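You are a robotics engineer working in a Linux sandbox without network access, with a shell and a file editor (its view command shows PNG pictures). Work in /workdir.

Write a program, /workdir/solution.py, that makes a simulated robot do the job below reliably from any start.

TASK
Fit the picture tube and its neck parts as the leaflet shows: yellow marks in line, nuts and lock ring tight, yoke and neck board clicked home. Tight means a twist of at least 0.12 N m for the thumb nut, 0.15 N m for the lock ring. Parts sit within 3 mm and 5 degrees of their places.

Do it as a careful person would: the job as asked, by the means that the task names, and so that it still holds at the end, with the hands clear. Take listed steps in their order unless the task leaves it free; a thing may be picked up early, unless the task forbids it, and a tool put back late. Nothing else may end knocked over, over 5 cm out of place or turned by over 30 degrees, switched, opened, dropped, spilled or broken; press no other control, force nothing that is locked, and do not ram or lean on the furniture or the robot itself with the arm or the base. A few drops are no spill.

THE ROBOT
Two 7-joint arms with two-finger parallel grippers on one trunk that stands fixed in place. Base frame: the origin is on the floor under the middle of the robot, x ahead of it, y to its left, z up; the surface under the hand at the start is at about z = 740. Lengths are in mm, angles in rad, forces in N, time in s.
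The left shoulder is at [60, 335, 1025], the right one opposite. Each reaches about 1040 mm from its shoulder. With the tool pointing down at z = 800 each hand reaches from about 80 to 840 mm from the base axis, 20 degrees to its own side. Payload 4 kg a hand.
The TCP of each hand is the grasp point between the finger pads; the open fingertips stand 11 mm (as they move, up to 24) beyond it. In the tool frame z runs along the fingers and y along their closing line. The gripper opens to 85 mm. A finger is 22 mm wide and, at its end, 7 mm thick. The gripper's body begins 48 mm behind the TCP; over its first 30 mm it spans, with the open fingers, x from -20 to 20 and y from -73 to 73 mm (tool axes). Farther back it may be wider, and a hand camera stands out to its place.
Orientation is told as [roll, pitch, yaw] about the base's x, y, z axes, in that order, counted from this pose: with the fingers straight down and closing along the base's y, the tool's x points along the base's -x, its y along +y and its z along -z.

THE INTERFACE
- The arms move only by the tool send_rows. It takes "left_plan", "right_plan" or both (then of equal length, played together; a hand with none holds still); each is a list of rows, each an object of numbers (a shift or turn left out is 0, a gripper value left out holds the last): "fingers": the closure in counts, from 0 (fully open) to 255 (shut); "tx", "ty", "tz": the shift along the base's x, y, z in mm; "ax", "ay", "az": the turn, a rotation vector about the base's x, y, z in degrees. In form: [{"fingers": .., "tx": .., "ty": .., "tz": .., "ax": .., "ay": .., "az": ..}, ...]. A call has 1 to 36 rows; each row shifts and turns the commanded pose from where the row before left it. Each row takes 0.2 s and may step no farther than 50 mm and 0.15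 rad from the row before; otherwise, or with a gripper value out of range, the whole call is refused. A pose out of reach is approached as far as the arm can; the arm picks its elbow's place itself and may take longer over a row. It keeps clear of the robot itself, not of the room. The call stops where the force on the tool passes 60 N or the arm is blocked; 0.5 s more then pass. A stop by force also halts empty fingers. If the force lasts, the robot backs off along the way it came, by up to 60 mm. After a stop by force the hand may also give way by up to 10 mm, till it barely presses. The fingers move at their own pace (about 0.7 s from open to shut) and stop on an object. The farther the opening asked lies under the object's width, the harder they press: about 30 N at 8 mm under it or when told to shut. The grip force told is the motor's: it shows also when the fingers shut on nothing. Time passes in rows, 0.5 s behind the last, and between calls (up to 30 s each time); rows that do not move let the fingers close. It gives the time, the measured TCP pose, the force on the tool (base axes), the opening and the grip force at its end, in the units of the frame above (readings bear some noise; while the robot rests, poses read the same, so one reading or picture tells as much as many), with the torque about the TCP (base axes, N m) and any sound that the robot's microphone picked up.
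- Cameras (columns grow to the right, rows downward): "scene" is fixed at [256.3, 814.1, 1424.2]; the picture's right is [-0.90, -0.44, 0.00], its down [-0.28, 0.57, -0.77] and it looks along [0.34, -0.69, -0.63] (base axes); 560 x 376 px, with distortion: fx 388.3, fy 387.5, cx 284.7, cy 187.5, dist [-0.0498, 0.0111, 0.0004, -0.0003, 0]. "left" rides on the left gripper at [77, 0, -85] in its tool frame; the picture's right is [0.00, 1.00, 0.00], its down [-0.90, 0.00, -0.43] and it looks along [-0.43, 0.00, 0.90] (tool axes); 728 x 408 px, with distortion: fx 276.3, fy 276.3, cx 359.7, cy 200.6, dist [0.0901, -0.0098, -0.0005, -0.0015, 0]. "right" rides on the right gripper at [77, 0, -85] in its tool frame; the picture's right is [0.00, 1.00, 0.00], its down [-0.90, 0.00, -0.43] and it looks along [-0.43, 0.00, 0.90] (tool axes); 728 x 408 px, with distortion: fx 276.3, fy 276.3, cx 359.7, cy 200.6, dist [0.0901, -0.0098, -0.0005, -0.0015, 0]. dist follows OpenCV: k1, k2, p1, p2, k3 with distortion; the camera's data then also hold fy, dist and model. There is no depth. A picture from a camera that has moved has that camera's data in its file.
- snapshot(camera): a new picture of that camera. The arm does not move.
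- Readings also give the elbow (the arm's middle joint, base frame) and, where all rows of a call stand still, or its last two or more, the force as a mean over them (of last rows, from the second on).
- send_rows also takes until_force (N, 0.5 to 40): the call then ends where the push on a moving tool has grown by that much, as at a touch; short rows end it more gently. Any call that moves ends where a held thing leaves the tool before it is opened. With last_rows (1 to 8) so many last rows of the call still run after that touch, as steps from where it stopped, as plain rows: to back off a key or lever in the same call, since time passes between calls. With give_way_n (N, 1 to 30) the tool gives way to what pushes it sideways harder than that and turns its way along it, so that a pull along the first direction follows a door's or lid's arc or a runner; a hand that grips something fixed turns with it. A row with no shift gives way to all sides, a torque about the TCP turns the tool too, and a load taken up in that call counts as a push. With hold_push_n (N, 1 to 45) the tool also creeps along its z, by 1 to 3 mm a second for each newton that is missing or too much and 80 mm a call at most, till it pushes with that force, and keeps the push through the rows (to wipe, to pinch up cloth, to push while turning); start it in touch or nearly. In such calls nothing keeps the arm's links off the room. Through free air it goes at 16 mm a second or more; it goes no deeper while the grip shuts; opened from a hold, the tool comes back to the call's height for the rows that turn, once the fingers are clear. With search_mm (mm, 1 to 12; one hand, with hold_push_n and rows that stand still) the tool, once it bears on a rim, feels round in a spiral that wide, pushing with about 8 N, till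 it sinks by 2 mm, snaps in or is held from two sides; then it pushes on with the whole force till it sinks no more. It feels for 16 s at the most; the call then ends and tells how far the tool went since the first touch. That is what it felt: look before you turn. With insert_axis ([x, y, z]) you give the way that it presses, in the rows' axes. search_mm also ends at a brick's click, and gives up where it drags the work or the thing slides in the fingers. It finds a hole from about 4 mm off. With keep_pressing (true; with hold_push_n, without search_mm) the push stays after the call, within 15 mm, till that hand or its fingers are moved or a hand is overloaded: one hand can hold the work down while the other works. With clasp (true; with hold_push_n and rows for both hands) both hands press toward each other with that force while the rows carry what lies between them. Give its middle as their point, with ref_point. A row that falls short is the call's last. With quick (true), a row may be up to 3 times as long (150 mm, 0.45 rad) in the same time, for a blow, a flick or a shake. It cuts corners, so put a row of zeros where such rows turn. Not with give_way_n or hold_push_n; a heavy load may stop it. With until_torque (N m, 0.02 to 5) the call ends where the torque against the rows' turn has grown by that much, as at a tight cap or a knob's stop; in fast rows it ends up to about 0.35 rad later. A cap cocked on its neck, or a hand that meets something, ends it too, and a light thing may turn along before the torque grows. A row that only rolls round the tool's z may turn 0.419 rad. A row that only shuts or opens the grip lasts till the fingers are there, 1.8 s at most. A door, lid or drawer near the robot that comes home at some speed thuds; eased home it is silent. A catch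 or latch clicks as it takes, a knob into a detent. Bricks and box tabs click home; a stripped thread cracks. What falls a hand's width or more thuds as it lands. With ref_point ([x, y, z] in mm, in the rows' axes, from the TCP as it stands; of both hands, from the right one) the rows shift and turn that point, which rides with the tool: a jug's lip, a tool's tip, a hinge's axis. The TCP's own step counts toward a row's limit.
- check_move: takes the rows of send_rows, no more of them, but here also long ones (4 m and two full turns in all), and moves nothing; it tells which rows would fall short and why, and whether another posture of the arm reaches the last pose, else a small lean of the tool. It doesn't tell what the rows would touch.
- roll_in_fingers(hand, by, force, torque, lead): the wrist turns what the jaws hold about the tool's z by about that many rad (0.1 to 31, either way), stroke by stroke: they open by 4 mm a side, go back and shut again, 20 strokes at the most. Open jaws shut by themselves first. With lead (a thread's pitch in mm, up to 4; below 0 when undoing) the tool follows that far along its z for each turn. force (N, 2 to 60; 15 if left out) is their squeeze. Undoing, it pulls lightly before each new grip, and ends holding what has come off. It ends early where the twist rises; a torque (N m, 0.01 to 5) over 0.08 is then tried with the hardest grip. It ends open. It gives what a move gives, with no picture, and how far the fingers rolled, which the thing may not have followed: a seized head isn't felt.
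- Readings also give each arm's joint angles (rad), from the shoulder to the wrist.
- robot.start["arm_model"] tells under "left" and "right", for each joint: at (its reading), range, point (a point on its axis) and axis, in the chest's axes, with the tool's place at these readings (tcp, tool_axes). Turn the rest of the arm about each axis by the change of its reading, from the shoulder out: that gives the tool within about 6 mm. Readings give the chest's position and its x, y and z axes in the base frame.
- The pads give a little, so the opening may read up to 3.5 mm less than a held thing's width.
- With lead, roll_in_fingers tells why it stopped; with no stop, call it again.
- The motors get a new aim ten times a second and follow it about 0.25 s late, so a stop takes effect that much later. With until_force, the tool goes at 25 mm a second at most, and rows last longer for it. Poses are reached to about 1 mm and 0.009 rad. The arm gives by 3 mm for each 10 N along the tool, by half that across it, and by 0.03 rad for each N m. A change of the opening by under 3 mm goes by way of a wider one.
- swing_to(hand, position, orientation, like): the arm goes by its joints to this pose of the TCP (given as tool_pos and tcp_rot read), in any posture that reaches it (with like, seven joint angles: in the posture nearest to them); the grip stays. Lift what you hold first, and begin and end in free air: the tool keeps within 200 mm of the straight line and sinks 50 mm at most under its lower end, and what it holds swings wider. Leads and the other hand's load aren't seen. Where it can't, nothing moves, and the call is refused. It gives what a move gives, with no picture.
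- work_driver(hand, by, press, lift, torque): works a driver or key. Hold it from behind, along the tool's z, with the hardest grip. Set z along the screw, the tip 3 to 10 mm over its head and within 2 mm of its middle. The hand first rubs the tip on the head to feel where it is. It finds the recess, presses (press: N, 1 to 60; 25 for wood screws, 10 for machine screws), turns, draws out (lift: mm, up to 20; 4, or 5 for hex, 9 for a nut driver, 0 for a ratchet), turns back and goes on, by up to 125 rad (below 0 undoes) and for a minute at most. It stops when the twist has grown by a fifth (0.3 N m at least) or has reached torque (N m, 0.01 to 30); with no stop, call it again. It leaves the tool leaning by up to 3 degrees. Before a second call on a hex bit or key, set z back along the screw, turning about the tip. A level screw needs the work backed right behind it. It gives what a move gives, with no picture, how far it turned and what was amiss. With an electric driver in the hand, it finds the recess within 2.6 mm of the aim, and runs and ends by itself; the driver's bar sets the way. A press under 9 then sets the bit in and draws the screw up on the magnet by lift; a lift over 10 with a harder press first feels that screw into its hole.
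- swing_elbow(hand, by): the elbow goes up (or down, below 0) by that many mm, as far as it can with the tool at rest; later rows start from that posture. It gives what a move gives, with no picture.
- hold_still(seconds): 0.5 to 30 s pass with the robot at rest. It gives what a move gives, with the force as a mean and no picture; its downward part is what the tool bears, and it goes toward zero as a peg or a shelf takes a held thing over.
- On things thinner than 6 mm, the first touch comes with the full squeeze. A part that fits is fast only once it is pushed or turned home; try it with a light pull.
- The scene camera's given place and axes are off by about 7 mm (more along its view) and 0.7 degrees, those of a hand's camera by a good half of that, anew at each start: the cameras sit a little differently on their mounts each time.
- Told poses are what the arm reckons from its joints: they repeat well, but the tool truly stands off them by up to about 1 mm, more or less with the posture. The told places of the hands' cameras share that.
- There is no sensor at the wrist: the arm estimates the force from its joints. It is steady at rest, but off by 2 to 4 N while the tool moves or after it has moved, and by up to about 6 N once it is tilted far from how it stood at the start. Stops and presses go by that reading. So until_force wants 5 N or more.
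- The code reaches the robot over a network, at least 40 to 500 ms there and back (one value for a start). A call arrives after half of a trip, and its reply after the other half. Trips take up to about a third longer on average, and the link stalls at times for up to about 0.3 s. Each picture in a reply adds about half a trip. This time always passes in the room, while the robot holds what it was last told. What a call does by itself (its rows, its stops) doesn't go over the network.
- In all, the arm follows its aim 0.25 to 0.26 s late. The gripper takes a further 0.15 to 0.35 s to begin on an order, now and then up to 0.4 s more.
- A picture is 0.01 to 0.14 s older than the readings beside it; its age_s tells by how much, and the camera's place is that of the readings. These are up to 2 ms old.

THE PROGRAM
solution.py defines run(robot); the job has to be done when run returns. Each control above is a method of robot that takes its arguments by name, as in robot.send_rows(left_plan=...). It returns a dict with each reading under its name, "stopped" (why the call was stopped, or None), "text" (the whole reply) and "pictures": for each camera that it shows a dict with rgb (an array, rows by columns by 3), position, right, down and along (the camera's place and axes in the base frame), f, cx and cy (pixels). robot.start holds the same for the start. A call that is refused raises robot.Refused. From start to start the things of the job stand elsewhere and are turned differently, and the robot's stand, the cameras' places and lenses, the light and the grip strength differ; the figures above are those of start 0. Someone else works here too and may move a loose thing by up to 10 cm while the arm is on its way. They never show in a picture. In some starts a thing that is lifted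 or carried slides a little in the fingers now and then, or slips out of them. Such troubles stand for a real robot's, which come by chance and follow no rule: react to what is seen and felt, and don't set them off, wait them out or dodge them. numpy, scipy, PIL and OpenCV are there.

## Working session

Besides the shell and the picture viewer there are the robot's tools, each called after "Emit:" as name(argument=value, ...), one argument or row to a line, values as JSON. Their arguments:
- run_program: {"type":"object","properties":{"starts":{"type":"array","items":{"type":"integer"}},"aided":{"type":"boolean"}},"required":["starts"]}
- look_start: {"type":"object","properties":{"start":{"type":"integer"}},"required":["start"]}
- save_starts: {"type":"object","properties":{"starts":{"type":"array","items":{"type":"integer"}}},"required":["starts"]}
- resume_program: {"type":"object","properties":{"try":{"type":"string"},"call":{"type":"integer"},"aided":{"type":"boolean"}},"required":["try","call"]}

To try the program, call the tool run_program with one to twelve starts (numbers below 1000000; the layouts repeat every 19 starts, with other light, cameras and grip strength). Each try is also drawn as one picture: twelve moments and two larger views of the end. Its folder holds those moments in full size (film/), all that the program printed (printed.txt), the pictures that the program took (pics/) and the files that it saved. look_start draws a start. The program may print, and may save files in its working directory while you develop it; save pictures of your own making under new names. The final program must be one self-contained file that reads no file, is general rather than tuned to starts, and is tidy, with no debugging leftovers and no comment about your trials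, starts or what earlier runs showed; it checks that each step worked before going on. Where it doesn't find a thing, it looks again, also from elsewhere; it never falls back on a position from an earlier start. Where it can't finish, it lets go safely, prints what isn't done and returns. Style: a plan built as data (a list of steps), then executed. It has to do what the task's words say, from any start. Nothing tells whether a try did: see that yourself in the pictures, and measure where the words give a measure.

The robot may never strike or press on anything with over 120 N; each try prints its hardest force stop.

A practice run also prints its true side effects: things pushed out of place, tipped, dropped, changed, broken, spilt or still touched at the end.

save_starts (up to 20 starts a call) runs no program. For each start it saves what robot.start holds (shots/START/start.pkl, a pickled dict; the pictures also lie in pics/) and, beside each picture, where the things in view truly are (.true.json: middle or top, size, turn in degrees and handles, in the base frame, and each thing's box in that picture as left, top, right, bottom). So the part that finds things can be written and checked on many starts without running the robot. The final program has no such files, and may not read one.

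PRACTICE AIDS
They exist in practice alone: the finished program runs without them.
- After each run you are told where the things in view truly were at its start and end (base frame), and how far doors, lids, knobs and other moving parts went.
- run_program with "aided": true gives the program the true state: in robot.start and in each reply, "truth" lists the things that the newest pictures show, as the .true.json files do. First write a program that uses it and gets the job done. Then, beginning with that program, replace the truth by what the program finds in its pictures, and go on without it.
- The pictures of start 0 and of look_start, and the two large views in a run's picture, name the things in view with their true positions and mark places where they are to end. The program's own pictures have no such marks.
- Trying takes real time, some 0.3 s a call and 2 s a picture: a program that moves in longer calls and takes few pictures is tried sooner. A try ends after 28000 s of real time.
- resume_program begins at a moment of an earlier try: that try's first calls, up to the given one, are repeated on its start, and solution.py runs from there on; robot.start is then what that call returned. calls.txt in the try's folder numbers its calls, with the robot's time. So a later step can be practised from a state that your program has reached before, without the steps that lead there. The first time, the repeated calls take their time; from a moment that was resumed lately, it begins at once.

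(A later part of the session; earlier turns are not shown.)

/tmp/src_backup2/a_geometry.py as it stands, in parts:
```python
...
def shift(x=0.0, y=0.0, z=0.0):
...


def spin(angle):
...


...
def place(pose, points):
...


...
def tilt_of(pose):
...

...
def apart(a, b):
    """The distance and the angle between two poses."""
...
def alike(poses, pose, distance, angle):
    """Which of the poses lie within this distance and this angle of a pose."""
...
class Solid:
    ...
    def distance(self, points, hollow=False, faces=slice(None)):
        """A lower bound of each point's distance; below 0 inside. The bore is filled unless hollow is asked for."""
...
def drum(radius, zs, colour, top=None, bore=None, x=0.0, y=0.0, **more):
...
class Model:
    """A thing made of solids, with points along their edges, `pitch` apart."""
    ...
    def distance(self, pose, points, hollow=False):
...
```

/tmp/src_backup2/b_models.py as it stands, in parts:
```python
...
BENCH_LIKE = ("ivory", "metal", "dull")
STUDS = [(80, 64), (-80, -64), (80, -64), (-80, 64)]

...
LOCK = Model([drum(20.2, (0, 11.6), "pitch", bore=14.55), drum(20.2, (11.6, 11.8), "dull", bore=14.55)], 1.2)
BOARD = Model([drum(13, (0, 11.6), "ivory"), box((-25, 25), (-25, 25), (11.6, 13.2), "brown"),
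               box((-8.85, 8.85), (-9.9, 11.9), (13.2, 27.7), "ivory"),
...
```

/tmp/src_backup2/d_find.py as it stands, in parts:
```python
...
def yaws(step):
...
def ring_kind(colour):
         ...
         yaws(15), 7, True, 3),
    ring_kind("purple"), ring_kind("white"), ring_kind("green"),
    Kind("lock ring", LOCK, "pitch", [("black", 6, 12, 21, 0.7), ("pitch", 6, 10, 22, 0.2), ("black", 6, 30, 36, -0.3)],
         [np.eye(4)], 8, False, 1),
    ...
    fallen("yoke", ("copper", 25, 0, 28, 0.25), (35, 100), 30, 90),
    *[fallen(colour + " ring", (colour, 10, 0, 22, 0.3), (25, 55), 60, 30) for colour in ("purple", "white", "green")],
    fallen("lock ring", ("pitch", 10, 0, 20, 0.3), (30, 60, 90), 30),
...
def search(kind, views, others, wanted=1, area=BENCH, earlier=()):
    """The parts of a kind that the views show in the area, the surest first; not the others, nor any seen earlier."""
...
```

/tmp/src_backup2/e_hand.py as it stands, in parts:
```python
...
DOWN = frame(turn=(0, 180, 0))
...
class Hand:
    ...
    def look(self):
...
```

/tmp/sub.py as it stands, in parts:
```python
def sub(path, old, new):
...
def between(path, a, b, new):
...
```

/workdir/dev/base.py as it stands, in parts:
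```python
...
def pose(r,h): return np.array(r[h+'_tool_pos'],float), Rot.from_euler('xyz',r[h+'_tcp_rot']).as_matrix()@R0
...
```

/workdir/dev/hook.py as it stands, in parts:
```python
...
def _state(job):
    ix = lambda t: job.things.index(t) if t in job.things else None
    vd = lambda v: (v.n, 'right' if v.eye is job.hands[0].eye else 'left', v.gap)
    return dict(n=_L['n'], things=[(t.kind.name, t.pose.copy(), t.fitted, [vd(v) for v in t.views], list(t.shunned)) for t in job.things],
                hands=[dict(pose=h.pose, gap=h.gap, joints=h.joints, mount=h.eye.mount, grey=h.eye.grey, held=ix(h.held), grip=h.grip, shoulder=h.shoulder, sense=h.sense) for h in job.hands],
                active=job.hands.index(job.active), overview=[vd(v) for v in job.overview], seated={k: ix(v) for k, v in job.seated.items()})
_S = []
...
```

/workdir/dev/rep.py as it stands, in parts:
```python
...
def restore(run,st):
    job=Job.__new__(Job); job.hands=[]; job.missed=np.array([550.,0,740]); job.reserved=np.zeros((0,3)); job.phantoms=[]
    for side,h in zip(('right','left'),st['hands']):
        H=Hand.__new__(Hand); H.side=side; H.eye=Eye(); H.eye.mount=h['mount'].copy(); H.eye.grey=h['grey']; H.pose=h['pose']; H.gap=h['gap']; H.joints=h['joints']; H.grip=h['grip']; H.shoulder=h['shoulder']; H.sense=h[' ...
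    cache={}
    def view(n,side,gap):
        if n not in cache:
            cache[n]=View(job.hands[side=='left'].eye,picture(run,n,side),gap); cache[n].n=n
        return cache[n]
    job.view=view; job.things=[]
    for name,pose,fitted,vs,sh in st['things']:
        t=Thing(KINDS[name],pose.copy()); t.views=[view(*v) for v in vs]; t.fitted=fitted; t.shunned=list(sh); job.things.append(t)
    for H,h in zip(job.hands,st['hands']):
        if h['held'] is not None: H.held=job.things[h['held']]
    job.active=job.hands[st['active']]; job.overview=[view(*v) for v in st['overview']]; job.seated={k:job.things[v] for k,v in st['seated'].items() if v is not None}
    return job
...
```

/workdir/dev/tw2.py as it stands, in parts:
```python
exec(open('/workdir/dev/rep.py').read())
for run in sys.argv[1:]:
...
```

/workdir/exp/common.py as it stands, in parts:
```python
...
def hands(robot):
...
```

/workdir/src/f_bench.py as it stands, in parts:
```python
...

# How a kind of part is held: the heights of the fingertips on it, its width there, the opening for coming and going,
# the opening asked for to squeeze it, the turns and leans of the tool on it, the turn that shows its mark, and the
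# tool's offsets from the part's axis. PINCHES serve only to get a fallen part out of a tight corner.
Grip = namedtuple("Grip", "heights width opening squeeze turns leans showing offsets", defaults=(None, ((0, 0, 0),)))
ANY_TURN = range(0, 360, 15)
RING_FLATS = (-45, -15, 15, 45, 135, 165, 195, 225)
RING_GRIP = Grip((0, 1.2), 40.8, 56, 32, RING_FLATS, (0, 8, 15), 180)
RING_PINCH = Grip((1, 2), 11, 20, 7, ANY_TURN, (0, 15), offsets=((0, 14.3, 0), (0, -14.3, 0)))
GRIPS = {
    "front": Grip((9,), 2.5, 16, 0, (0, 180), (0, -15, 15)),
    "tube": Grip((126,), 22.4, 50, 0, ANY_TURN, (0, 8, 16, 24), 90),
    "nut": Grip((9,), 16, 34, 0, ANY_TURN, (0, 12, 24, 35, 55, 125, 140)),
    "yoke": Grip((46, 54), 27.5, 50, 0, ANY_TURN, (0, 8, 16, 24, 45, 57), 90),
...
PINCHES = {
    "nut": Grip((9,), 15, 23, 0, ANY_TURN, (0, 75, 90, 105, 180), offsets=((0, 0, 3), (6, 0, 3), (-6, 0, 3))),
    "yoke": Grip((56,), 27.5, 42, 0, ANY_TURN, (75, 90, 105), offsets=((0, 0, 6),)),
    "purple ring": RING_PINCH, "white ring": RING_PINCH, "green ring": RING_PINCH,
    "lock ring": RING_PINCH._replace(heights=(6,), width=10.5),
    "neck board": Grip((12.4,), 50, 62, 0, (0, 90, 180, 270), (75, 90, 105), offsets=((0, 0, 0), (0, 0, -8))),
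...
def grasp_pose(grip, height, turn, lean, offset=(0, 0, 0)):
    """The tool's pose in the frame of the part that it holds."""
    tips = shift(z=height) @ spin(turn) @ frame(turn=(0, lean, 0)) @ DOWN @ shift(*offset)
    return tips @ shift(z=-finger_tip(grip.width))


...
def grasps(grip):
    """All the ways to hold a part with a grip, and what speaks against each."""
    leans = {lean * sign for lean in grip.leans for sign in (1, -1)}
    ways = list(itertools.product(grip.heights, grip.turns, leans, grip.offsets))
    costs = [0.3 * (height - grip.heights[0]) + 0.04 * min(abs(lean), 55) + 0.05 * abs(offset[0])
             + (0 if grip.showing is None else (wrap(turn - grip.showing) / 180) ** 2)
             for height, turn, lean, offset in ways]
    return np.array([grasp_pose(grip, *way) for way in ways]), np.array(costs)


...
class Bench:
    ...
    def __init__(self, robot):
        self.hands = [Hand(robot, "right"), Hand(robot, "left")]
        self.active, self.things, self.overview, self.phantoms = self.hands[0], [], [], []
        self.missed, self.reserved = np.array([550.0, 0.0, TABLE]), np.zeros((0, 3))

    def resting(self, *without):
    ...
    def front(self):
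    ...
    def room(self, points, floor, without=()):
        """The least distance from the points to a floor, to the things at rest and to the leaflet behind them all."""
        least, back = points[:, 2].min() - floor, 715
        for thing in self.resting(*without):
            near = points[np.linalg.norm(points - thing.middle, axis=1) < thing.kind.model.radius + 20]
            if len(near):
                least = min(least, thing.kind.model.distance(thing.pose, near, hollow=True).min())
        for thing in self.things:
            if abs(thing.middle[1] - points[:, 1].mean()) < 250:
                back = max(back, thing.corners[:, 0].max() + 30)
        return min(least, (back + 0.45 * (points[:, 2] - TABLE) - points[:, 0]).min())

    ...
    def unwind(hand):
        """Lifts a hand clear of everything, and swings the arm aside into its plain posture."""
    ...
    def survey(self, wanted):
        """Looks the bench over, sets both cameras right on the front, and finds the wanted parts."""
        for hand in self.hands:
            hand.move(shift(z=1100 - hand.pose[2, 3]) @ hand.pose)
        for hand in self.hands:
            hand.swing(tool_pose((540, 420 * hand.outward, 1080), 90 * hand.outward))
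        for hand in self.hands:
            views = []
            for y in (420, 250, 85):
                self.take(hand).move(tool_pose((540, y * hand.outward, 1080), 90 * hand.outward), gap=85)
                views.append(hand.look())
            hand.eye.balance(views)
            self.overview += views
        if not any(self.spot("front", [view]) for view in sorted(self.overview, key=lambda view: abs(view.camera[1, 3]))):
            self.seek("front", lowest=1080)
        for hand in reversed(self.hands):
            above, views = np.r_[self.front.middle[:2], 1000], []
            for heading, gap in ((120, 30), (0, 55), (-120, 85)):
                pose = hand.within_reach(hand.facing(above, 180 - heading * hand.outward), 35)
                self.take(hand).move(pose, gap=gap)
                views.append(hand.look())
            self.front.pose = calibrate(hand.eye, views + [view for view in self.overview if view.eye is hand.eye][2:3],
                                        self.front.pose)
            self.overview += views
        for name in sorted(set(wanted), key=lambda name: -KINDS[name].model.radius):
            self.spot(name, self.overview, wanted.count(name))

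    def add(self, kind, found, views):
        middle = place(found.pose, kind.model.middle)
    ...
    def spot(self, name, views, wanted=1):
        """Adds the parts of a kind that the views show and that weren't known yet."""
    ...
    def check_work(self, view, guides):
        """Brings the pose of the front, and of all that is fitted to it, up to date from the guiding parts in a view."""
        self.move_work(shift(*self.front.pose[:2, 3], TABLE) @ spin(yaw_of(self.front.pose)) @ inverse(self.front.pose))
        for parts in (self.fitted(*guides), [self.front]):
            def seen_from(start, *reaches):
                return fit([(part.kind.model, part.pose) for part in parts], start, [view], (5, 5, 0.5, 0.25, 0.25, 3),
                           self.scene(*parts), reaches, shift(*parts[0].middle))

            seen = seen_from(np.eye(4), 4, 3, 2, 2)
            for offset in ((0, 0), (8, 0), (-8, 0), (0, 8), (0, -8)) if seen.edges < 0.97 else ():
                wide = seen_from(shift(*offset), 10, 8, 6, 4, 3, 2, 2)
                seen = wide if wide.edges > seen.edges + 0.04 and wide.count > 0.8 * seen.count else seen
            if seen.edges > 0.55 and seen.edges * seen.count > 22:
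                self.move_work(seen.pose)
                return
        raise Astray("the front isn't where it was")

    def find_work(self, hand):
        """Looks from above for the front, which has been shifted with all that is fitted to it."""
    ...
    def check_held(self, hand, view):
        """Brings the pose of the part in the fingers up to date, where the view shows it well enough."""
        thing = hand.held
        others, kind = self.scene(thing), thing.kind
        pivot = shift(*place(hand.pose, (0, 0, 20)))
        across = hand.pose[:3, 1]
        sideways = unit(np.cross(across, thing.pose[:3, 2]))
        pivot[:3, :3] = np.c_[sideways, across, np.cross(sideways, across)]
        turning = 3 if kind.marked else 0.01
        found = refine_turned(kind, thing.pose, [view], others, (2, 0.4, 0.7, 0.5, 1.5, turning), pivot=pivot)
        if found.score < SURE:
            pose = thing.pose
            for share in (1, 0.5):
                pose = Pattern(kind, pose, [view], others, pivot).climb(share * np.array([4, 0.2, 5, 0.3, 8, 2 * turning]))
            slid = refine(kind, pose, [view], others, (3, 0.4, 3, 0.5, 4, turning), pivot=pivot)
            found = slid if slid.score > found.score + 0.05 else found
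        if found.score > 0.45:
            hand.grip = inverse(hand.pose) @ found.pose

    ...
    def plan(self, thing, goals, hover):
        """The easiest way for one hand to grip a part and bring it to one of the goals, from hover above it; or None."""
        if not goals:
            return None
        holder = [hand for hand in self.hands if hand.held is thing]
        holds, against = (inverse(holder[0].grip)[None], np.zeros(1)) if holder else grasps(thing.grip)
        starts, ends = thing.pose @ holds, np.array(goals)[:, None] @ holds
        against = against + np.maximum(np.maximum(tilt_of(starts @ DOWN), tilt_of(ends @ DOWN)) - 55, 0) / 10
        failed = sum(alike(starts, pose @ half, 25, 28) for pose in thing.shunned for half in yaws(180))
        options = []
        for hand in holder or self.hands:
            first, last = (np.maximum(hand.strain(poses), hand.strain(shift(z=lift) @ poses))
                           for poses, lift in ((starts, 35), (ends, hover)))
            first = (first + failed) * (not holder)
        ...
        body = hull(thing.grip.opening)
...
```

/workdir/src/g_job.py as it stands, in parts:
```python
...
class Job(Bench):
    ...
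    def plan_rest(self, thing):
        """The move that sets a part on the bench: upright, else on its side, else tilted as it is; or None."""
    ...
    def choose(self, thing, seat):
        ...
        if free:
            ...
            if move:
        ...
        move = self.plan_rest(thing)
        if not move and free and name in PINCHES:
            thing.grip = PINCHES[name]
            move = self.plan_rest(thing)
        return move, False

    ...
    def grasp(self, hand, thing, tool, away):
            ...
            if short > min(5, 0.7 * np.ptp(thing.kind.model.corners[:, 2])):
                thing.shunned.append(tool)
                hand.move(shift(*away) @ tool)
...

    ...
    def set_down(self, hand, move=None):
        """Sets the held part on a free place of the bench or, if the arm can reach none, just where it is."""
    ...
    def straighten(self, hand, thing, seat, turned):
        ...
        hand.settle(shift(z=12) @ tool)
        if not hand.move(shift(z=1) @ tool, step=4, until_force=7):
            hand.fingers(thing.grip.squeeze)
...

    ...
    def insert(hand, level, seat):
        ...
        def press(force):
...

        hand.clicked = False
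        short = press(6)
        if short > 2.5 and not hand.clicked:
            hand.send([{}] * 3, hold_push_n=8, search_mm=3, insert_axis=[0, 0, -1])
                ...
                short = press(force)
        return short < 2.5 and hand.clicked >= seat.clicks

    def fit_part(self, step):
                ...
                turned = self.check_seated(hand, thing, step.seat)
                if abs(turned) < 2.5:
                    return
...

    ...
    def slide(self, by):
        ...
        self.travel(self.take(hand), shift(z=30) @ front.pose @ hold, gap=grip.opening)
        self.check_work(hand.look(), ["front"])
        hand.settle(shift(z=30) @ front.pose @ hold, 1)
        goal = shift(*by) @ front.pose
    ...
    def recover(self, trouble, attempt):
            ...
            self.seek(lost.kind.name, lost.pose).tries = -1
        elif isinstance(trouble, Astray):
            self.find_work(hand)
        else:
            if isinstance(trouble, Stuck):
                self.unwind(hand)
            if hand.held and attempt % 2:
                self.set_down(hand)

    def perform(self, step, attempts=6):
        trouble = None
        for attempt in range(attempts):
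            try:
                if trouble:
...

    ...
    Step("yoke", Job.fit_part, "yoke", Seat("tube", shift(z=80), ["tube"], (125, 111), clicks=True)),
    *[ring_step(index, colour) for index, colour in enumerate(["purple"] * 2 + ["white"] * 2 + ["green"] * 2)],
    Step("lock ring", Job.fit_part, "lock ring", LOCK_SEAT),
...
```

```bash
cd /workdir && ls runs | tr '\n' ' '; python3 - <<'E'
import re,glob
import numpy as np
for f in sorted(glob.glob('runs/02[0-9]_*/log.txt')+glob.glob('runs/01[5-9]_*/log.txt')):
    for l in open(f):
        if l.startswith('   check_held @'):
            m=re.search(r'change \[(.*?)\] \[(.*?)\] (.*) cpu',l)
            ch=np.array(m.group(1).split(),float); tu=np.array(m.group(2).split(),float)
            if np.linalg.norm(ch)>2.5 or np.linalg.norm(tu[:2])>3:
                print(f.split('/')[1],l[14:].strip()[:230])
E
```

```text
002_start1 003_start12 004_start15 005_start15 006_start15 007_start4 008_start4 009_start4 010_start4 011_start4 012_start4 013_start4 014_start0 014_start1 014_start3 014_start7 015_start11 015_start12 015_start13 015_start16 015_start17 015_start21 015_start22 015_start24 015_start25 015_start26 015_start27 015_start29 016_start13 016_start3 016_start4 016_start7 017_start1 017_start13 017_start15 017_start16 017_start3 017_start4 017_start7 017_start9 018_start13 019_start20 019_start44 020_start39 020_start63 021_start30 021_start32 021_start35 021_start41 022_start38 022_start40 022_start42 022_start43 022_start45 022_start46 023_start4 023_start7 024_start4 024_start7 025_start80 025_start81 025_start87 025_start91 026_start91 016_start13 @63 nut [660.4  60.5 788.1] y0.4 t0.9 | err [-3.6  4.5 -6.9] dy0 truetilt 1 foot 786.0 change [-3.9  4.2 -6.3] [-0.1 -0.7 -0. ] 0.47(c0.63 e0.50) 0.53(c0.72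 e0.46) cpu0.2
016_start3 @41 tube [627.3 -10.5 881.3] y91.0 t0.4 | err [ 0.3  0.5 -1.7] dy0 truetilt 0 foot 789.0 change [ 1.5  2.7 -0.7] [ 0.2 -0.1  0. ] 0.80(c0.89 e0.79) cpu0.2
016_start3 @61 nut [557.3  69.9 804. ] y-13.8 t14.1 | err [-2.7  3.9 -7. ] dy-0 truetilt 0 foot 802.0 change [-4.3  5.  -5. ] [9.9 9.9 0. ] 0.35(c0.48 e0.46) 0.71(c0.91 e0.56) cpu0.2
016_start4 @66 nut [577.4 -22.3 788.4] y-44.0 t21.0 | err [-9.6  1.7 -7.6] dy-0 truetilt 1 foot 787.0 change [-11.3   3.4  -5.9] [ 5.3 20.4  0.1] 0.55(c0.71 e0.55) 0.67(c0.90 e0.48) cpu0.2
016_start7 @67 nut [416.3  48.8 807.6] y-35.6 t29.3 | err [-7.7  0.8 -2.4] dy-0 truetilt 0 foot 801.0 change [-10.8   1.2  -0.5] [ 3.4 28.9 -0.1] 0.37(c0.51 e0.46) 0.80(c0.93 e0.72) cpu0.2
017_start16 @42 tube [ 546.4 -125.2  869. ] y-14.8 t1.3 | err [  0.4   1.8 -10. ] dy-2 truetilt 4 foot 780.0 change [ 2.8  1.8 -7.2] [ 0.5 -1.5 -0.3] 0.49(c0.72 e0.38) 0.63(c0.89 e0.43) cpu0.3
017_start16 @62 nut [635.2 -85.2 805.3] y-14.2 t1.9 | err [-1.8  0.8 -2.7] dy0 truetilt 0 foot 799.0 change [-3.1 -0.  -2.5] [ 1.  -1.7  0. ] 0.64(c0.87 e0.47) 0.84(c0.94 e0.80) cpu0.2
017_start3 @43 tube [625.2  -9.7 879.5] y91.1 t0.3 | err [ 0.2  0.3 -1.5] dy0 truetilt 0 foot 788.0 change [ 2.   2.1 -0.1] [ 0.  -0.1  0. ] 0.78(c0.88 e0.78) cpu0.2
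020_start63 @490 neck board [ 426.2 -135.9  964.5] y93.1 t2.9 | err [ 0.2 -0.9  0.5] dy0 truetilt 2 foot 949.0 change [-0.4 -0.3 -1.8] [-0.1  3.1 -0. ] 0.69(c0.83 e0.66) 0.68(c0.84 e0.63) cpu0.2
021_start32 @42 tube [601.8 134.6 878.5] y-90.1 t0.3 | err [-0.2 -0.4  0.5] dy-0 truetilt 0 foot 785.0 change [-0.2 -0.3 -4.9] [-0.1  0.1 -0.1] 0.74(c0.88 e0.69) 0.39(c0.69 e0.14) 0.37(c0.64 e0.15) cpu0.3
021_start35 @40 tube [ 546.6 -130.1  882.3] y-11.1 t2.9 | err [ 0.6 -0.1  0.3] dy-0 truetilt 3 foot 784.0 change [ 7.  -0.9 -1. ] [-0.4 -3.1  1.6] 0.61(c0.88 e0.39) 0.38(c0.62 e0.22) 0.43(c0.75 e0.14) 0.79(c0.91 e0.73) cpu0.4
022_start43 @46 tube [563.2 -49.  875. ] y83.0 t5.2 | err [ 1.2  1.  -8. ] dy-1 truetilt 2 foot 786.0 change [-11.1  -1.7  -7.1] [-0.8  5.6 -0. ] 0.43(c0.72 e0.20) 0.36(c0.62 e0.18) 0.36(c0.63 e0.14) 0.61(c0.86 e0.43) cpu0.4
022_start43 @51 tube [564.5 -48.1 863.3] y84.0 t2.6 | err [ 0.5 -0.1 -1.7] dy-0 truetilt 3 foot 768.0 change [ 3.5 -0.5  5.7] [ 0.  -3.   0.5] 0.64(c0.86 e0.49) 0.36(c0.63 e0.14) 0.38(c0.67 e0.12) 0.78(c0.87 e0.79) cpu0.4
022_start46 @42 tube [602.9  39.9 881.4] y-175.5 t4.4 | err [-0.1 -0.1 -0.6] dy0 truetilt 4 foot 783.0 change [ 3.2 10.3 -1.6] [ 4.3 -1.4 -0.3] 0.41(c0.74 e0.11) 0.38(c0.67 e0.13) 0.33(c0.59 e0.12) 0.79(c0.88 e0.80) cpu0.5
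023_start7 @40 tube [499.9 -20.5 876.9] y98.3 t0.1 | err [-1.1  0.5 -0.1] dy0 truetilt 0 foot 783.0 change [-1.3 -0.2 -5.3] [ 0.1  0.1 -1. ] 0.80(c0.90 e0.78) 0.41(c0.70 e0.16) 0.39(c0.69 e0.14) cpu0.3
024_start4 @40 tube [518.7  52.2 882.1] y-88.9 t0.6 | err [-0.3  1.2 -1.9] dy0 truetilt 0 foot 791.0 change [-0.9 -2.5  0.5] [-0.6  0.1 -0.2] 0.82(c0.91 e0.79) 0.46(c0.74 e0.24) 0.46(c0.74 e0.24) cpu0.3
024_start4 @669 white ring [519.2  57.2 944.1] y109.6 t3.3 | err [0.2 1.2 0.1] dy-1 truetilt 0 foot 942.0 change [ 0.1 -0.1  0.7] [-3.   1.5 -1.4] 0.55(c0.67 e0.63) 0.45(c0.57 e0.55) 0.51(c0.64 e0.57) 0.57(c0.74 e0.54) cpu0.2
024_start4 @672 white ring [518.1  54.5 906.6] y112.7 t2.9 | err [-0.9 -1.5 -1.4] dy-0 truetilt 4 foot 904.0 change [-1.  -1.9 -1.4] [ 2.5 -0.9  1.7] 0.60(c0.80 e0.50) 0.57(c0.73 e0.57) 0.51(c0.69 e0.48) 0.77(c0.81 e0.89) cpu0.3
025_start81 @51 tube [564.8 -47.3 882.8] y83.6 t4.9 | err [ 1.8  0.7 -1.2] dy-0 truetilt 3 foot 786.0 change [-8.9 -2.2 -1.2] [-1.   5.2  0.7] 0.42(c0.72 e0.16) 0.33(c0.57 e0.18) 0.38(c0.65 e0.16) 0.76(c0.89 e0.71) cpu0.4
025_start81 @289 yoke [565.3 -44.7 987.7] y83.4 t0.7 | err [ 0.3  0.3 -0.3] dy-1 truetilt 0 foot 951.0 change [1.2 2.1 0.7] [ 0.8 -0.5  0.3] 0.90(c0.93 e0.95) 0.82(c0.91 e0.80) 0.80(c0.87 e0.84) cpu0.2
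025_start87 @42 tube [625.2 -63.5 875.8] y116.2 t0.3 | err [-0.8 -1.5 -0.2] dy0 truetilt 0 foot 783.0 change [-1.8 -0.7 -6.2] [-0.2  0.2  3.7] 0.52(c0.82 e0.26) 0.39(c0.67 e0.17) 0.45(c0.73 e0.23) 0.84(c0.92 e0.84) cpu0.4
025_start87 @164 nut [ 596.7 -157.1  786.3] y8.1 t13.0 | err [-3.3  3.9 -8.7] dy-0 truetilt 1 foot 785.0 change [-2.9  6.9 -7.8] [11.8  5.8  0. ] 0.68(c0.79 e0.73) 0.81(c0.94 e0.72) cpu0.2
```

```bash
cd /workdir && rm -rf /tmp/src_backup3 && cp -r src /tmp/src_backup3 && cat /tmp/sub.py && python3 - <<'E'
exec(open('/tmp/sub.py').read())
B='src/f_bench.py'; J='src/g_job.py'
sub('src/b_models.py','''BOARD = Model([drum(13''','''STAND = Model([drum(17, (-8, 0), ""), drum(12.5, (0, 2.5), "")])
BOARD = Model([drum(13''')
between(B,'# How a kind of part is held','GRIPS = {','''# How a kind of part is held: the heights of the fingertips on it, its width there, the opening for coming and going,
# the opening asked for to squeeze it, the turns and leans of the tool on it, the turn that shows its mark, the turns
# that are better avoided, how far out along the part's x it is held, and the tool's offsets from there.
# PINCHES serve only to get a fallen part out of a tight corner.
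Grip = namedtuple("Grip", "heights width opening squeeze turns leans showing awkward out offsets",
                  defaults=(None, (), 0, ((0, 0, 0),)))
ANY_TURN = range(0, 360, 15)
OVER_LOWER_TAB = (15, 45, 195, 225)
RING_GRIP = Grip((0, 1.2), 40.8, 56, 32, (-45, -15, 135, 165) + OVER_LOWER_TAB, (0, 8, 15), 180, OVER_LOWER_TAB)
TAB_PINCH = Grip((0.7, 0), 7, 18, 0, (0, 180), (0, 15, 30), out=32)
WALL_PINCH = Grip((1, 2), 11, 20, 7, ANY_TURN, (0, 15), offsets=((0, 14.3, 0), (0, -14.3, 0)))
''')
print(open(B).read()[:2500])
E
```

```text
def sub(path, old, new):
    s=open(path).read(); assert s.count(old)==1,(path,old,s.count(old)); open(path,'w').write(s.replace(old,new))
def between(path, a, b, new):
    s=open(path).read(); i=s.index(a); j=s.index(b,i+1); open(path,'w').write(s[:i]+new+s[j:])


# ------------------------------------------------------------------------------------------------------ bench

# How a kind of part is held: the heights of the fingertips on it, its width there, the opening for coming and going,
# the opening asked for to squeeze it, the turns and leans of the tool on it, the turn that shows its mark, the turns
# that are better avoided, how far out along the part's x it is held, and the tool's offsets from there.
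# PINCHES serve only to get a fallen part out of a tight corner.
Grip = namedtuple("Grip", "heights width opening squeeze turns leans showing awkward out offsets",
                  defaults=(None, (), 0, ((0, 0, 0),)))
ANY_TURN = range(0, 360, 15)
OVER_LOWER_TAB = (15, 45, 195, 225)
RING_GRIP = Grip((0, 1.2), 40.8, 56, 32, (-45, -15, 135, 165) + OVER_LOWER_TAB, (0, 8, 15), 180, OVER_LOWER_TAB)
TAB_PINCH = Grip((0.7, 0), 7, 18, 0, (0, 180), (0, 15, 30), out=32)
WALL_PINCH = Grip((1, 2), 11, 20, 7, ANY_TURN, (0, 15), offsets=((0, 14.3, 0), (0, -14.3, 0)))
GRIPS = {
    "front": Grip((9,), 2.5, 16, 0, (0, 180), (0, -15, 15)),
    "tube": Grip((126,), 22.4, 50, 0, ANY_TURN, (0, 8, 16, 24), 90),
    "nut": Grip((9,), 16, 34, 0, ANY_TURN, (0, 12, 24, 35, 55, 125, 140)),
    "yoke": Grip((46, 54), 27.5, 50, 0, ANY_TURN, (0, 8, 16, 24, 45, 57), 90),
    "purple ring": RING_GRIP, "white ring": RING_GRIP, "green ring": RING_GRIP,
    "lock ring": Grip((3.5, 8), 38.7, 56, 0, ANY_TURN, (0, 8, 15, 45)),
    "neck board": Grip((16, 18.5, 22), 17.7, 34, 0, (90, 270), (0, 8, 15, 24, 45), 90),
}
PINCHES = {
    "nut": Grip((9,), 15, 23, 0, ANY_TURN, (0, 75, 90, 105, 180), offsets=((0, 0, 3), (6, 0, 3), (-6, 0, 3))),
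    "yoke": Grip((56,), 27.5, 42, 0, ANY_TURN, (75, 90, 105), offsets=((0, 0, 6),)),
    "purple ring": RING_PINCH, "white ring": RING_PINCH, "green ring": RING_PINCH,
    "lock ring": RING_PINCH._replace(heights=(6,), width=10.5),
    "neck board": Grip((12.4,), 50, 62, 0, (0, 90, 180, 270), (75, 90, 105), offsets=((0, 0, 0), (0, 0, -8))),
}
Move = namedtuple("Move", "hand grasp goal")
GRID = np.dstack(np.meshgrid(np.arange(250, 880, 5.0), np.arange(-500, 500, 5.0), [TABLE]))


def cells(points):
    """The rows and columns of GRID under these points."""
    return tuple(np.clip(np.rint((points - GRID[0, 0])[:, 1::-1] / 5), 0, np.array(GRID.shape[:2]) - 1).astype(int).T)


def grasp_pose(grip, height, turn, lean, offset=(0, 0, 0)):
    """The tool's pose in the frame of the part that it holds."""
    tips = shift
```

```bash
cd /workdir && python3 - <<'E'
exec(open('/tmp/sub.py').read())
B='src/f_bench.py'; J='src/g_job.py'
sub(B,'(0, 180), (0, 15, 30), out=32)','(0, 180), (0, 15, 30), 0, out=32)')
between(B,'PINCHES = {','Move = ','''PINCHES = {
    "nut": [Grip((9,), 15, 23, 0, ANY_TURN, (0, 75, 90, 105, 180), offsets=((0, 0, 3), (6, 0, 3), (-6, 0, 3)))],
    "yoke": [Grip((56,), 27.5, 42, 0, ANY_TURN, (75, 90, 105), offsets=((0, 0, 6),))],
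    **{colour + " ring": [TAB_PINCH, WALL_PINCH] for colour in RING_COLOURS},
    "lock ring": [WALL_PINCH._replace(heights=(6,), width=10.5)],
    "neck board": [Grip((12.4,), 50, 62, 0, (0, 90, 180, 270), (75, 90, 105), offsets=((0, 0, 0), (0, 0, -8)))],
}
''')
sub(B,'''    "purple ring": RING_GRIP, "white ring": RING_GRIP, "green ring": RING_GRIP,
''','''    **{colour + " ring": RING_GRIP for colour in RING_COLOURS},
''')
sub('src/b_models.py','STUDS = [','RING_COLOURS = ("purple", "white", "green")\nSTUDS = [')
sub('src/d_find.py','''    ring_kind("purple"), ring_kind("white"), ring_kind("green"),
''','''    *map(ring_kind, RING_COLOURS),
''')
sub('src/d_find.py','''for colour in ("purple", "white", "green")],''','''for colour in RING_COLOURS],''')
sub(B,'tips = shift(z=height) @ spin(turn)','tips = shift(grip.out, 0, height) @ spin(turn)')
sub(B,'''+ 0.05 * abs(offset[0])
''','''+ 0.05 * abs(offset[0]) + (turn in grip.awkward)
''')
sub(B,'''        self.active, self.things, self.overview, self.phantoms = self.hands[0], [], [], []
''','''        self.active, self.things, self.stands, self.overview, self.phantoms = self.hands[0], [], [], [], []
''')
sub(B,'''        for thing in self.resting(*without):
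            near = points[np.linalg.norm(points - thing.middle, axis=1) < thing.kind.model.radius + 20]
            if len(near):
                least = min(least, thing.kind.model.distance(thing.pose, near, hollow=True).min())
''','''        for model, pose in [(thing.kind.model, thing.pose) for thing in self.resting(*without)] + self.stands:
            near = points[np.linalg.norm(points - place(pose, model.middle), axis=1) < model.radius + 20]
            if len(near):
                least = min(least, model.distance(pose, near, hollow=True).min())
''')
sub(B,'''            self.spot(name, self.overview, wanted.count(name))
''','''            self.spot(name, self.overview, wanted.count(name))
        self.stands = [(STAND, shift(*thing.pose[:3, 3])) for thing in self.things if thing.grip is RING_GRIP]
''')
sub(B,'if seen.edges < 0.97 else ()','if seen.edges < 0.9 else ()')
sub(B,'wide.edges > seen.edges + 0.04','wide.edges > seen.edges + 0.1')
sub(B,'if seen.edges > 0.55 and','if seen.edges > 0.45 and')
sub(B,'slid.score > found.score + 0.05 else found','slid.score > found.score + 0.05 and slid.edges > found.edges + 0.15 else found')
sub(B,'''        failed = sum(alike(starts, pose @ half, 25, 28) for pose in thing.shunned for half in yaws(180))
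''','''        failed = sum(alike(starts, pose @ half, 25, 28) for grip, pose in thing.shunned if grip is thing.grip
                     for half in yaws(180))
''')
s=open(J).read().replace('thing.shunned.append(tool)','thing.shunned.append((thing.grip, tool))'); open(J,'w').write(s)
sub(J,'''        if not move and free and name in PINCHES:
            thing.grip = PINCHES[name]
            move = self.plan_rest(thing)
''','''        for pinch in PINCHES.get(name, ()):
            if free and not move:
                thing.grip = pinch
                move = self.plan_rest(thing)
''')
sub(J,'if not hand.move(shift(z=1) @ tool, step=4, until_force=7):','if not hand.move(shift(z=1 + tilt_of(tool @ DOWN) / 10) @ tool, step=4, until_force=7):')
sub(J,'if abs(turned) < 2.5:','if abs(turned) < 3:')
sub(J,'''        hand.clicked = False
        short = press(6)
        if short > 2.5 and not hand.clicked:''','''        hand.clicked, enough = False, 5 if seat.swivels else 2.5
        short = press(6)
        if short > enough and not hand.clicked:''')
sub(J,'return short < 2.5 and hand.clicked >= seat.clicks','return short < enough and hand.clicked >= seat.clicks')
sub(J,'''        self.check_work(hand.look(), ["front"])
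        if apart(goal, front.pose)[0] > 6:''','''        self.find_work(hand)
        if apart(goal, front.pose)[0] > 6:''')
between(J,'''        elif isinstance(trouble, Astray):''','''    def perform(''','''            return
        if isinstance(trouble, Stuck):
            self.unwind(hand)
        if hand.held and attempt % 2:
            self.set_down(hand)
        if isinstance(trouble, Astray) or attempt % 3 == 2:
            self.find_work(hand)

''')
sub(J,'attempts=6','attempts=10')
sub(J,'''enumerate(["purple"] * 2 + ["white"] * 2 + ["green"] * 2)]''','''enumerate(sorted(RING_COLOURS * 2, key=RING_COLOURS.index))]''')
sub('dev/rep.py',"job.phantoms=[]","job.phantoms=[]; job.stands=st.get('stands',[]) and [(STAND,p) for p in st['stands']]")
sub('dev/hook.py',"list(t.shunned))","[p for g,p in t.shunned])")
sub('dev/hook.py',"active=job.hands.index(job.active),","stands=[p for m,p in job.stands], active=job.hands.index(job.active),")
sub('dev/rep.py',"t.shunned=list(sh)","t.shunned=[(t.grip,p) for p in sh]")
E
python3 dev/build.py && cat dev/lib.py | head -30; cat dev/chaos.py; grep -v '^   #' runs/025_start87/log.txt | cut -c1-200 | sed -n '/STEP purple ring 1/,$p' | head -120
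```

```text
import pickle,glob,json,sys,time,numpy as np
np.set_printoptions(suppress=True,precision=2,linewidth=200)
for _f in sorted(glob.glob('/workdir/src/[a-z]_*.py')): exec(compile(open(_f).read(),_f,'exec'))
def draw(view,items,sc=2,box_=None,hand=False,reach=3):
    im=np.clip(view.image/view.eye.grey*140,0,255).astype(np.uint8)[:,:,::-1]
    if box_ is None and items:
        q=np.concatenate([view.project(place(p,m.corners)) for m,p in items]); lo=np.clip(q.min(0)-12,0,[700,380]).astype(int); hi=np.clip(q.max(0)+12,lo+20,[728,408]).astype(int); box_=[*lo,*hi]
    if box_ is None: box_=[0,0,728,408]
    im=im[box_[1]:box_[3],box_[0]:box_[2]]
    if sc>20: sc=sc/max(im.shape[:2])
    im=cv2.resize(im,None,fx=sc,fy=sc,interpolation=cv2.INTER_CUBIC)
    f=lambda q:tuple(np.round(((q-box_[:2])+.5)*sc-.5).astype(int))
    for m,p in items:
        l=outline(view,m,p,by_hand=not hand); q,w=trace(l,reach)
        for a,b,c in zip(view.project(l.points),q,w): cv2.circle(im,f(a),1,(0,255,0) if c>0 and np.linalg.norm(a-b)<1 else (0,255,255) if c>0 else (255,0,255),-1)
    return im
def sheet(ims,out='/workdir/dev/v.png',cols=3):
    h=max(i.shape[0] for i in ims); w=max(i.shape[1] for i in ims)
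    ims=[cv2.copyMakeBorder(i,0,h-i.shape[0],0,w-i.shape[1],0) for i in ims]
    while len(ims)%cols: ims.append(np.zeros_like(ims[0]))
    cv2.imwrite(out,np.vstack([np.hstack(ims[i:i+cols]) for i in range(0,len(ims),cols)]))
# ---- development: every part is let go once on its way
_rng = np.random.default_rng(int(time.time() * 1000) % 100000)
_send = Hand.send
_arm = {'on': False, 'done': set(), 'step': None}
PLAN[:] = [s for s in PLAN if s.action is Job.fit_part]
def _dropping(self, rows, **o):
    if _arm['on'] and self.held and len(rows) > 3 and 'until_force' not in o:
        k = int(_rng.integers(1, min(len(rows), 14))); _arm['on'] = False
        rows = [dict(r) for r in rows[:k + 3]]
        for r in rows[k:]: r['fingers'] = counts(self.held.grip.opening + 10)
        th, self.held = self.held, None
        _send(self, rows, **o); self.held = th
        log('DROP natural', th.kind.name, k)
        raise Slip('injected at row %d' % k)
    return _send(self, rows, **o)
Hand.send = _dropping
_put = Job.put
def _chaos(self, hand, seat, goal):
    th = hand.held; label = _arm['step'].label
    if label in _arm['done'] or label in ('tube', 'nut 4', 'white ring 2', 'green ring 2'): return _put(self, hand, seat, goal)
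    _arm['done'].add(label)
    def let_go(pose):
        self.travel(hand, pose @ inverse(hand.grip)); hand.held = None; hand.fingers(th.grip.opening); hand.held = th
        log('DROP placed', label); raise Slip('injected')
    stance = frame(turn=turn_of(goal))
    if label in ('nut 1', 'purple ring 1', 'lock ring'):
        at = place(self.front.pose, (_rng.uniform(98, 118), _rng.uniform(-30, 20), 60)); let_go(shift(*at) @ stance)
    if label == 'white ring 1':
        let_go(shift(z=seat.stops[0]) @ goal)
    if label in ('neck board', 'yoke'):
        self.scene(); mv = self.plan(th, self.rests(th, [t @ frame(turn=(0, 75 if label == 'yoke' else 70, 0)) @ r for t in yaws(30) for r in yaws(30 if label == 'yoke' else 90)]), 30)
        if mv: let_go(shift(z=8 if label == 'yoke' else 45) @ mv.goal)
    _arm['on'] = True
    try: return _put(self, hand, seat, goal)
    finally: _arm['on'] = False
Job.put = _chaos
_perform2 = Job.perform
def _p2(self, step, *a, **k):
    _arm['step'] = step; return _perform2(self, step, *a, **k) or step.label != 'tube'
Job.perform = _p2
STEP purple ring 1 fit_part #406 t1067
   choose right direct=True lean 0 heading 205>242 strain 0.05 0.00 cpu0.3
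   sight @408 purple ring [ 490.6 -255.4  759.4] y81.0 t0.0 | err [-0.4  0.6  1.4] dy1 truetilt 0 foot 756.0 moved [0.6 0.9] 0.89(c0.95 e0.87) 0.88(c0.95 e0.86) cpu0.5
   choose right direct=True lean 0 heading 206>242 strain 0.05 0.00 cpu0.3
   sight @410 purple ring [ 490.7 -255.5  757.3] y79.3 t0.0 | err [-0.3  0.5 -0.7] dy-1 truetilt 0 foot 756.0 moved [2.1 1.7] 0.88(c0.97 e0.83) 0.85(c0.95 e0.79) cpu0.3
   grasp
   put
   check_held @416 purple ring [623.6 -56.6 944. ] y133.1 t0.6 | err [ 0.6 -0.6 -1. ] dy0 truetilt 0 foot 943.0 change [-0.8  0.3 -0.7] [-0.6  0.1  0.4] 0.95(c0.96 e0.96) 0.80(c0.89 e0.81) 0.83(c0.90 
   check_work @416 tube [626.7 -60.6 838.2] y112.6 t0.2 | err [ 0.7  0.4 -0.8] dy-0 truetilt 0 foot 746.0 change [-0.  -0.2 -0.1] [0.1 0.1 0. ] e0.84 n382 cpu0.1
   check_held @419 purple ring [624.9 -56.9 907.8] y132.6 t0.2 | err [ 0.9  0.1 -1.2] dy-0 truetilt 1 foot 907.0 change [1.  0.1 0.5] [-0.2 -0.   0. ] 0.94(c0.96 e0.96) 0.83(c0.92 e0.81) 0.75(c0.85 e0
   check_work @419 tube [626.8 -60.3 838.5] y112.6 t0.1 | err [ 0.8  0.7 -0.5] dy-0 truetilt 0 foot 746.0 change [0.1 0.3 0.3] [-0. -0.  0.] e0.77 n355 cpu0.1
   check_work @424 tube [626.7 -60.3 838.4] y112.6 t0.2 | err [ 0.7  0.7 -0.6] dy-0 truetilt 0 foot 746.0 change [-0.1  0.1 -0.1] [-0.   0.1 -0. ] e0.69 n336 cpu0.1
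   check_seated @424 purple ring [623.7 -57.1 864.3] y132.6 t0.2 | err [-0.3 -0.1  0.3] dy-0 truetilt 0 foot 862.0 0.96(c1.00 e0.94) 0.75(c0.87 e0.72) 0.72(c0.85 e0.68) off [ 0.5 12. ] turned 0.9 cpu0
STEP purple ring 2 fit_part #424 t1100
   choose right direct=True lean 0 heading 217>122 strain 0.00 0.00 cpu0.3
   sight @426 purple ring [ 549.  -354.3  758.2] y-100.5 t0.0 | err [-0.  -0.3  0.2] dy-1 truetilt 0 foot 756.0 moved [1.  0.3] 0.95(c0.96 e0.98) 0.95(c0.96 e0.98) cpu0.4
   choose right direct=True lean 0 heading 216>122 strain 0.00 0.00 cpu0.3
   sight @428 purple ring [ 549.1 -354.6  756.9] y-100.2 t0.0 | err [ 0.1 -0.6 -1.1] dy-0 truetilt 0 foot 756.0 moved [1.3 0.4] 0.90(c0.97 e0.86) 0.91(c0.97 e0.87) cpu0.3
   grasp
   put
   check_held @435 purple ring [622.8 -59.5 944.9] y-167.3 t0.3 | err [ 0.8  0.5 -0.1] dy-0 truetilt 0 foot 943.0 change [ 0.3  0.5 -0.2] [0.2 0.2 0.3] 0.95(c0.96 e0.99) 0.84(c0.90 e0.86) 0.89(c0.93 e
   check_work @435 tube [626.7 -60.4 838.5] y112.6 t0.1 | err [ 0.7  0.6 -0.5] dy-0 truetilt 0 foot 746.0 change [0.  0.1 0.1] [-0.1 -0.   0. ] e0.67 n349 cpu0.1
   check_held @438 purple ring [621.9 -61.6 908.1] y-167.4 t0.7 | err [-0.1  0.4 -0.9] dy-0 truetilt 0 foot 907.0 change [-0.7  1.   0.5] [ 0.3  0.2 -0.1] 0.89(c0.91 e0.95) 0.77(c0.87 e0.78) 0.79(c0.8
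   check_work @438 tube [626.7 -60.5 839. ] y112.5 t0.1 | err [0.7 0.5 0. ] dy-0 truetilt 0 foot 746.0 change [-0.  -0.2  0.5] [ 0.  -0.  -0.1] e0.71 n341 cpu0.1
   check_work @447 tube [626.8 -60.8 838.6] y112.5 t0.1 | err [-0.2  0.2 -0.4] dy-0 truetilt 0 foot 746.0 change [ 0.  -0.3 -0.4] [-0. -0.  0.] e0.71 n352 cpu0.1
   check_seated @447 purple ring [622.5 -61.8 868.5] y-167.5 t0.1 | err [ 0.5 -0.8  0.5] dy1 truetilt 0 foot 866.0 0.93(c0.96 e0.95) 0.84(c0.92 e0.84) 0.74(c0.85 e0.74) off [0.9 9.7] turned -1.8 cpu0.
STEP white ring 1 fit_part #447 t1143
   choose right direct=True lean 0 heading 275>62 strain 0.33 0.20 cpu0.3
   sight @449 white ring [ 430.6 -254.6  760.5] y91.7 t0.0 | err [0.6 1.4 2.5] dy-0 truetilt 0 foot 756.0 moved [1.7 0.2] 0.97(c0.98 e0.99) 0.97(c0.98 e0.99) cpu0.5
   choose right direct=True lean 0 heading 275>62 strain 0.32 0.20 cpu0.3
   sight @451 white ring [ 430.  -255.3  757.5] y92.0 t0.0 | err [-0.   0.7 -0.5] dy-0 truetilt 0 foot 756.0 moved [3.1 0.3] 0.99(c0.99 e0.98) 0.99(c0.99 e0.98) cpu0.3
   grasp
   put
   put SETBACK the white ring slipped from the fingers @458  (np.float64(0.9812734082397003), 267)
   seek
   choose right direct=True lean 0 heading 266>62 strain 0.21 0.20 cpu0.1
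   sight @464 white ring [ 460.9 -231.4  747.9] y85.1 t0.0 | err [-0.1 -0.4 -2.1] dy0 truetilt 0 foot 748.0 moved [2.7 0. ] 0.81(c0.87 e0.88) 0.81(c0.87 e0.87) 0.80(c0.86 e0.86) 0.81(c0.86 e0.88) cpu1
   choose right direct=True lean 0 heading 266>62 strain 0.23 0.20 cpu0.1
   sight @466 white ring [ 461.4 -230.9  749.4] y84.9 t0.0 | err [ 0.4  0.1 -0.6] dy-0 truetilt 0 foot 748.0 moved [1.6 0.2] 0.80(c0.87 e0.84) 0.81(c0.87 e0.86) 0.81(c0.87 e0.85) 0.82(c0.87 e0.89) cpu
   grasp
   grasp SETBACK the fingers met something beside the white ring @471  (np.float64(1.0), 269)
   choose right direct=True lean 0 heading 296>92 strain 0.22 0.00 cpu0.0
   sight @473 white ring [ 461.4 -231.   749.2] y84.9 t0.0 | err [ 0.4  0.  -0.8] dy-0 truetilt 0 foot 748.0 moved [0.2 0. ] 0.82(c0.88 e0.86) 0.80(c0.86 e0.86) 0.81(c0.88 e0.85) 0.82(c0.87 e0.87) cpu
   choose right direct=True lean 0 heading 296>92 strain 0.22 0.00 cpu0.0
   sight @475 white ring [ 461.6 -230.9  749.6] y85.2 t0.0 | err [ 0.6  0.1 -0.4] dy0 truetilt 0 foot 748.0 moved [0.4 0.2] 0.81(c0.87 e0.87) 0.81(c0.87 e0.86) 0.81(c0.87 e0.86) 0.81(c0.86 e0.88) cpu1
   grasp
   grasp SETBACK the fingers met something beside the white ring @481  (np.float64(0.9963768115942029), 276)
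   choose right direct=True lean 0 heading 139>92 strain 0.08 0.00 cpu0.3
   sight @483 white ring [ 489.7 -354.   757.5] y-87.9 t0.0 | err [-0.3 -0.  -0.5] dy0 truetilt 0 foot 756.0 moved [1.7 0.2] 0.98(c0.98 e1.00) 0.99(c0.99 e1.00) cpu0.5
   choose right direct=True lean 0 heading 139>92 strain 0.09 0.00 cpu0.3
   sight @485 white ring [ 490.1 -354.   757.4] y-87.7 t0.0 | err [ 0.1 -0.  -0.6] dy0 truetilt 0 foot 756.0 moved [0.3 0.2] 0.99(c1.00 e1.00) 0.99(c1.00 e1.00) cpu0.3
   grasp
   put
   check_held @491 white ring [625.6 -64.  944.1] y-107.3 t0.3 | err [0.6 0.  0.1] dy1 truetilt 0 foot 942.0 change [0.  0.3 0.1] [ 0.3  0.3 -0.1] 0.65(c0.77 e0.70) 0.54(c0.67 e0.60) 0.54(c0.69 e0.56)
   check_work @491 tube [626.6 -60.5 838.4] y112.4 t0.0 | err [-0.4  0.5 -0.6] dy-1 truetilt 0 foot 746.0 change [-0.2  0.3 -0.2] [ 0.  -0.  -0.2] e0.77 n283 cpu0.1
   check_held @493 white ring [625.5 -63.8 907.9] y-108.2 t1.0 | err [ 0.5  1.2 -1.1] dy-0 truetilt 0 foot 906.0 change [ 0.1  0.5 -0.2] [ 0.4  0.3 -0.5] 0.72(c0.79 e0.82) 0.62(c0.71 e0.74) 0.56(c0.69
   check_work @493 tube [626.8 -60.3 838.6] y112.5 t0.1 | err [-0.2  0.7 -0.4] dy-0 truetilt 0 foot 746.0 change [0.3 0.2 0.2] [-0.1  0.   0.2] e0.80 n284 cpu0.1
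   check_work @499 tube [626.6 -60.6 838.4] y112.5 t0.1 | err [-0.4  0.4 -0.6] dy-0 truetilt 0 foot 746.0 change [-0.2 -0.2 -0.2] [0. 0. 0.] e0.78 n294 cpu0.1
   check_seated @499 white ring [625.3 -64.7 872.4] y-107.5 t0.1 | err [-0.7  0.3  0.4] dy1 truetilt 0 foot 870.0 0.97(c0.98 e0.96) 0.75(c0.85 e0.77) 0.78(c0.85 e0.83) off [ 0.8 11.2] turned -0.4 cpu0
STEP white ring 2 fit_part #499 t1241
   choose right direct=True lean 0 heading 237>92 strain 0.22 0.00 cpu0.0
   sight @501 white ring [ 461.5 -230.9  749.6] y85.1 t0.0 | err [ 0.5  0.1 -0.4] dy0 truetilt 0 foot 748.0 moved [0.1 0.1] 0.80(c0.87 e0.84) 0.81(c0.86 e0.88) 0.81(c0.86 e0.88) 0.80(c0.87 e0.85) cpu1
   choose right direct=True lean 0 heading 236>92 strain 0.22 0.00 cpu0.0
   sight @503 white ring [ 461.3 -231.2  748.8] y85.0 t0.0 | err [ 0.3 -0.2 -1.2] dy-0 truetilt 0 foot 748.0 moved [0.9 0.1] 0.80(c0.87 e0.85) 0.82(c0.87 e0.88) 0.80(c0.86 e0.86) 0.82(c0.88 e0.88) cpu
   grasp
   grasp SETBACK the fingers met something beside the white ring @508  (np.float64(1.0), 267)
   choose right direct=True lean 0 heading 206>62 strain 0.22 0.20 cpu0.0
   sight @510 white ring [ 461.4 -230.7  749.7] y84.8 t0.0 | err [ 0.4  0.3 -0.3] dy-0 truetilt 0 foot 748.0 moved [1.  0.2] 0.81(c0.87 e0.84) 0.81(c0.87 e0.87) 0.81(c0.88 e0.85) 0.82(c0.88 e0.86) cpu
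   choose right direct=True lean 0 heading 206>62 strain 0.22 0.20 cpu0.0
   sight @512 white ring [ 461.3 -230.8  749.6] y84.5 t0.0 | err [ 0.3  0.2 -0.4] dy-0 truetilt 0 foot 748.0 moved [0.2 0.2] 0.80(c0.87 e0.83) 0.81(c0.86 e0.88) 0.81(c0.87 e0.86) 0.78(c0.94 e0.66) cpu
   grasp
   grasp SETBACK the fingers met something beside the white ring @517  (np.float64(0.9891304347826086), 276)
   choose right direct=False lean 0 heading 178>177 strain 0.21 0.00 cpu0.4
   sight @519 white ring [ 461.1 -231.   749.1] y84.7 t0.0 | err [ 0.1 -0.  -0.9] dy-0 truetilt 0 foot 748.0 moved [0.6 0.1] 0.81(c0.87 e0.85) 0.81(c0.87 e0.85) 0.82(c0.88 e0.86) 0.82(c0.86 e0.91) cpu
   choose right direct=False lean 0 heading 178>177 strain 0.21 0.00 cpu0.4
   sight @521 white ring [ 461.2 -230.8  749.4] y84.6 t0.0 | err [ 0.2  0.2 -0.6] dy-0 truetilt 0 foot 748.0 moved [0.4 0. ] 0.85(c0.90 e0.90) 0.71(c0.90 e0.58) 0.78(c0.85 e0.83) 0.77(c0.84 e0.83) cpu
   grasp
   grasp SETBACK the fingers met something beside the white ring @524  (np.float64(0.9755102040816327), 245)
   choose right direct=False lean 0 heading 148>146 strain 0.25 0.00 cpu0.4
   sight @526 white ring [ 461.2 -230.7  749.4] y84.7 t0.0 | err [ 0.2  0.3 -0.6] dy-0 truetilt 0 foot 748.0 moved [0.1 0. ] 0.85(c0.90 e0.89) 0.78(c0.85 e0.82) 0.83(c0.89 e0.87) 0.76(c0.84 e0.82) cpu
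   choose right direct=False lean 0 heading 148>146 strain 0.25 0.00 cpu0.4
   sight @528 white ring [ 461.2 -230.7  749.1] y84.6 t0.0 | err [ 0.2  0.3 -0.9] dy-0 truetilt 0 foot 748.0 moved [0.4 0. ] 0.85(c0.91 e0.88) 0.75(c0.87 e0.73) 0.78(c0.86 e0.81) 0.80(c0.86 e0.86) cpu
   grasp
   grasp SETBACK the fingers met something beside the white ring @533  (np.float64(0.9795081967213115), 244)
   choose None cpu0.8
   sight @535 white ring [ 461.1 -230.8  749. ] y84.7 t0.0 | err [ 0.1  0.2 -1. ] dy-0 truetilt 0 foot 748.0 moved [0.1 0. ] 0.85(c0.90 e0.89) 0.78(c0.86 e0.81) 0.74(c0.87 e0.72) 0.83(c0.89 e0.87) cpu
   choose None cpu0.8
   choose right direct=True lean 0 heading 236>92 strain 0.22 0.00 cpu0.1
   sight @537 white ring [ 461.3 -230.8  749.5] y84.8 t0.0 | err [ 0.3  0.2 -0.5] dy-0 truetilt 0 foot 748.0 moved [0.6 0.1] 0.81(c0.87 e0.86) 0.80(c0.87 e0.85) 0.82(c0.87 e0.88) 0.82(c0.87 e0.88) cpu
   choose right direct=True lean 0 heading 236>92 strain 0.22 0.00 cpu0.1
   sight @539 white ring [ 461.3 -231.1  749.3] y84.9 t0.0 | err [ 0.3 -0.1 -0.7] dy-0 truetilt 0 foot 748.0 moved [0.3 0.1] 0.81(c0.87 e0.86) 0.82(c0.87 e0.88) 0.82(c0.88 e0.86) 0.80(c0.85 e0.88) cpu
   grasp
   grasp SETBACK the fingers met something beside the white ring @542  (np.float64(1.0), 267)
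```

```bash
cd /workdir && time python3 dev/tw.py runs/025_start91 runs/025_start87
```

```text
undisturbed: moved [0.49 1.98 3.29] cpu [0.59 1.25]
3 right 41 astray 1 wrong [2.8]
6 right 40 astray 0 wrong [1.5 3.1 7.9]
12 right 25 astray 8 wrong [ 1.9  5.2  7.2  7.7  9.9  9.9 10.  11.2 12.5 12.9]
30 right 1 astray 39 wrong [30.1 31.1 31.7]
70 right 0 astray 43 wrong []
real	4m5.199s
user	4m1.824s
sys	0m3.467s
```

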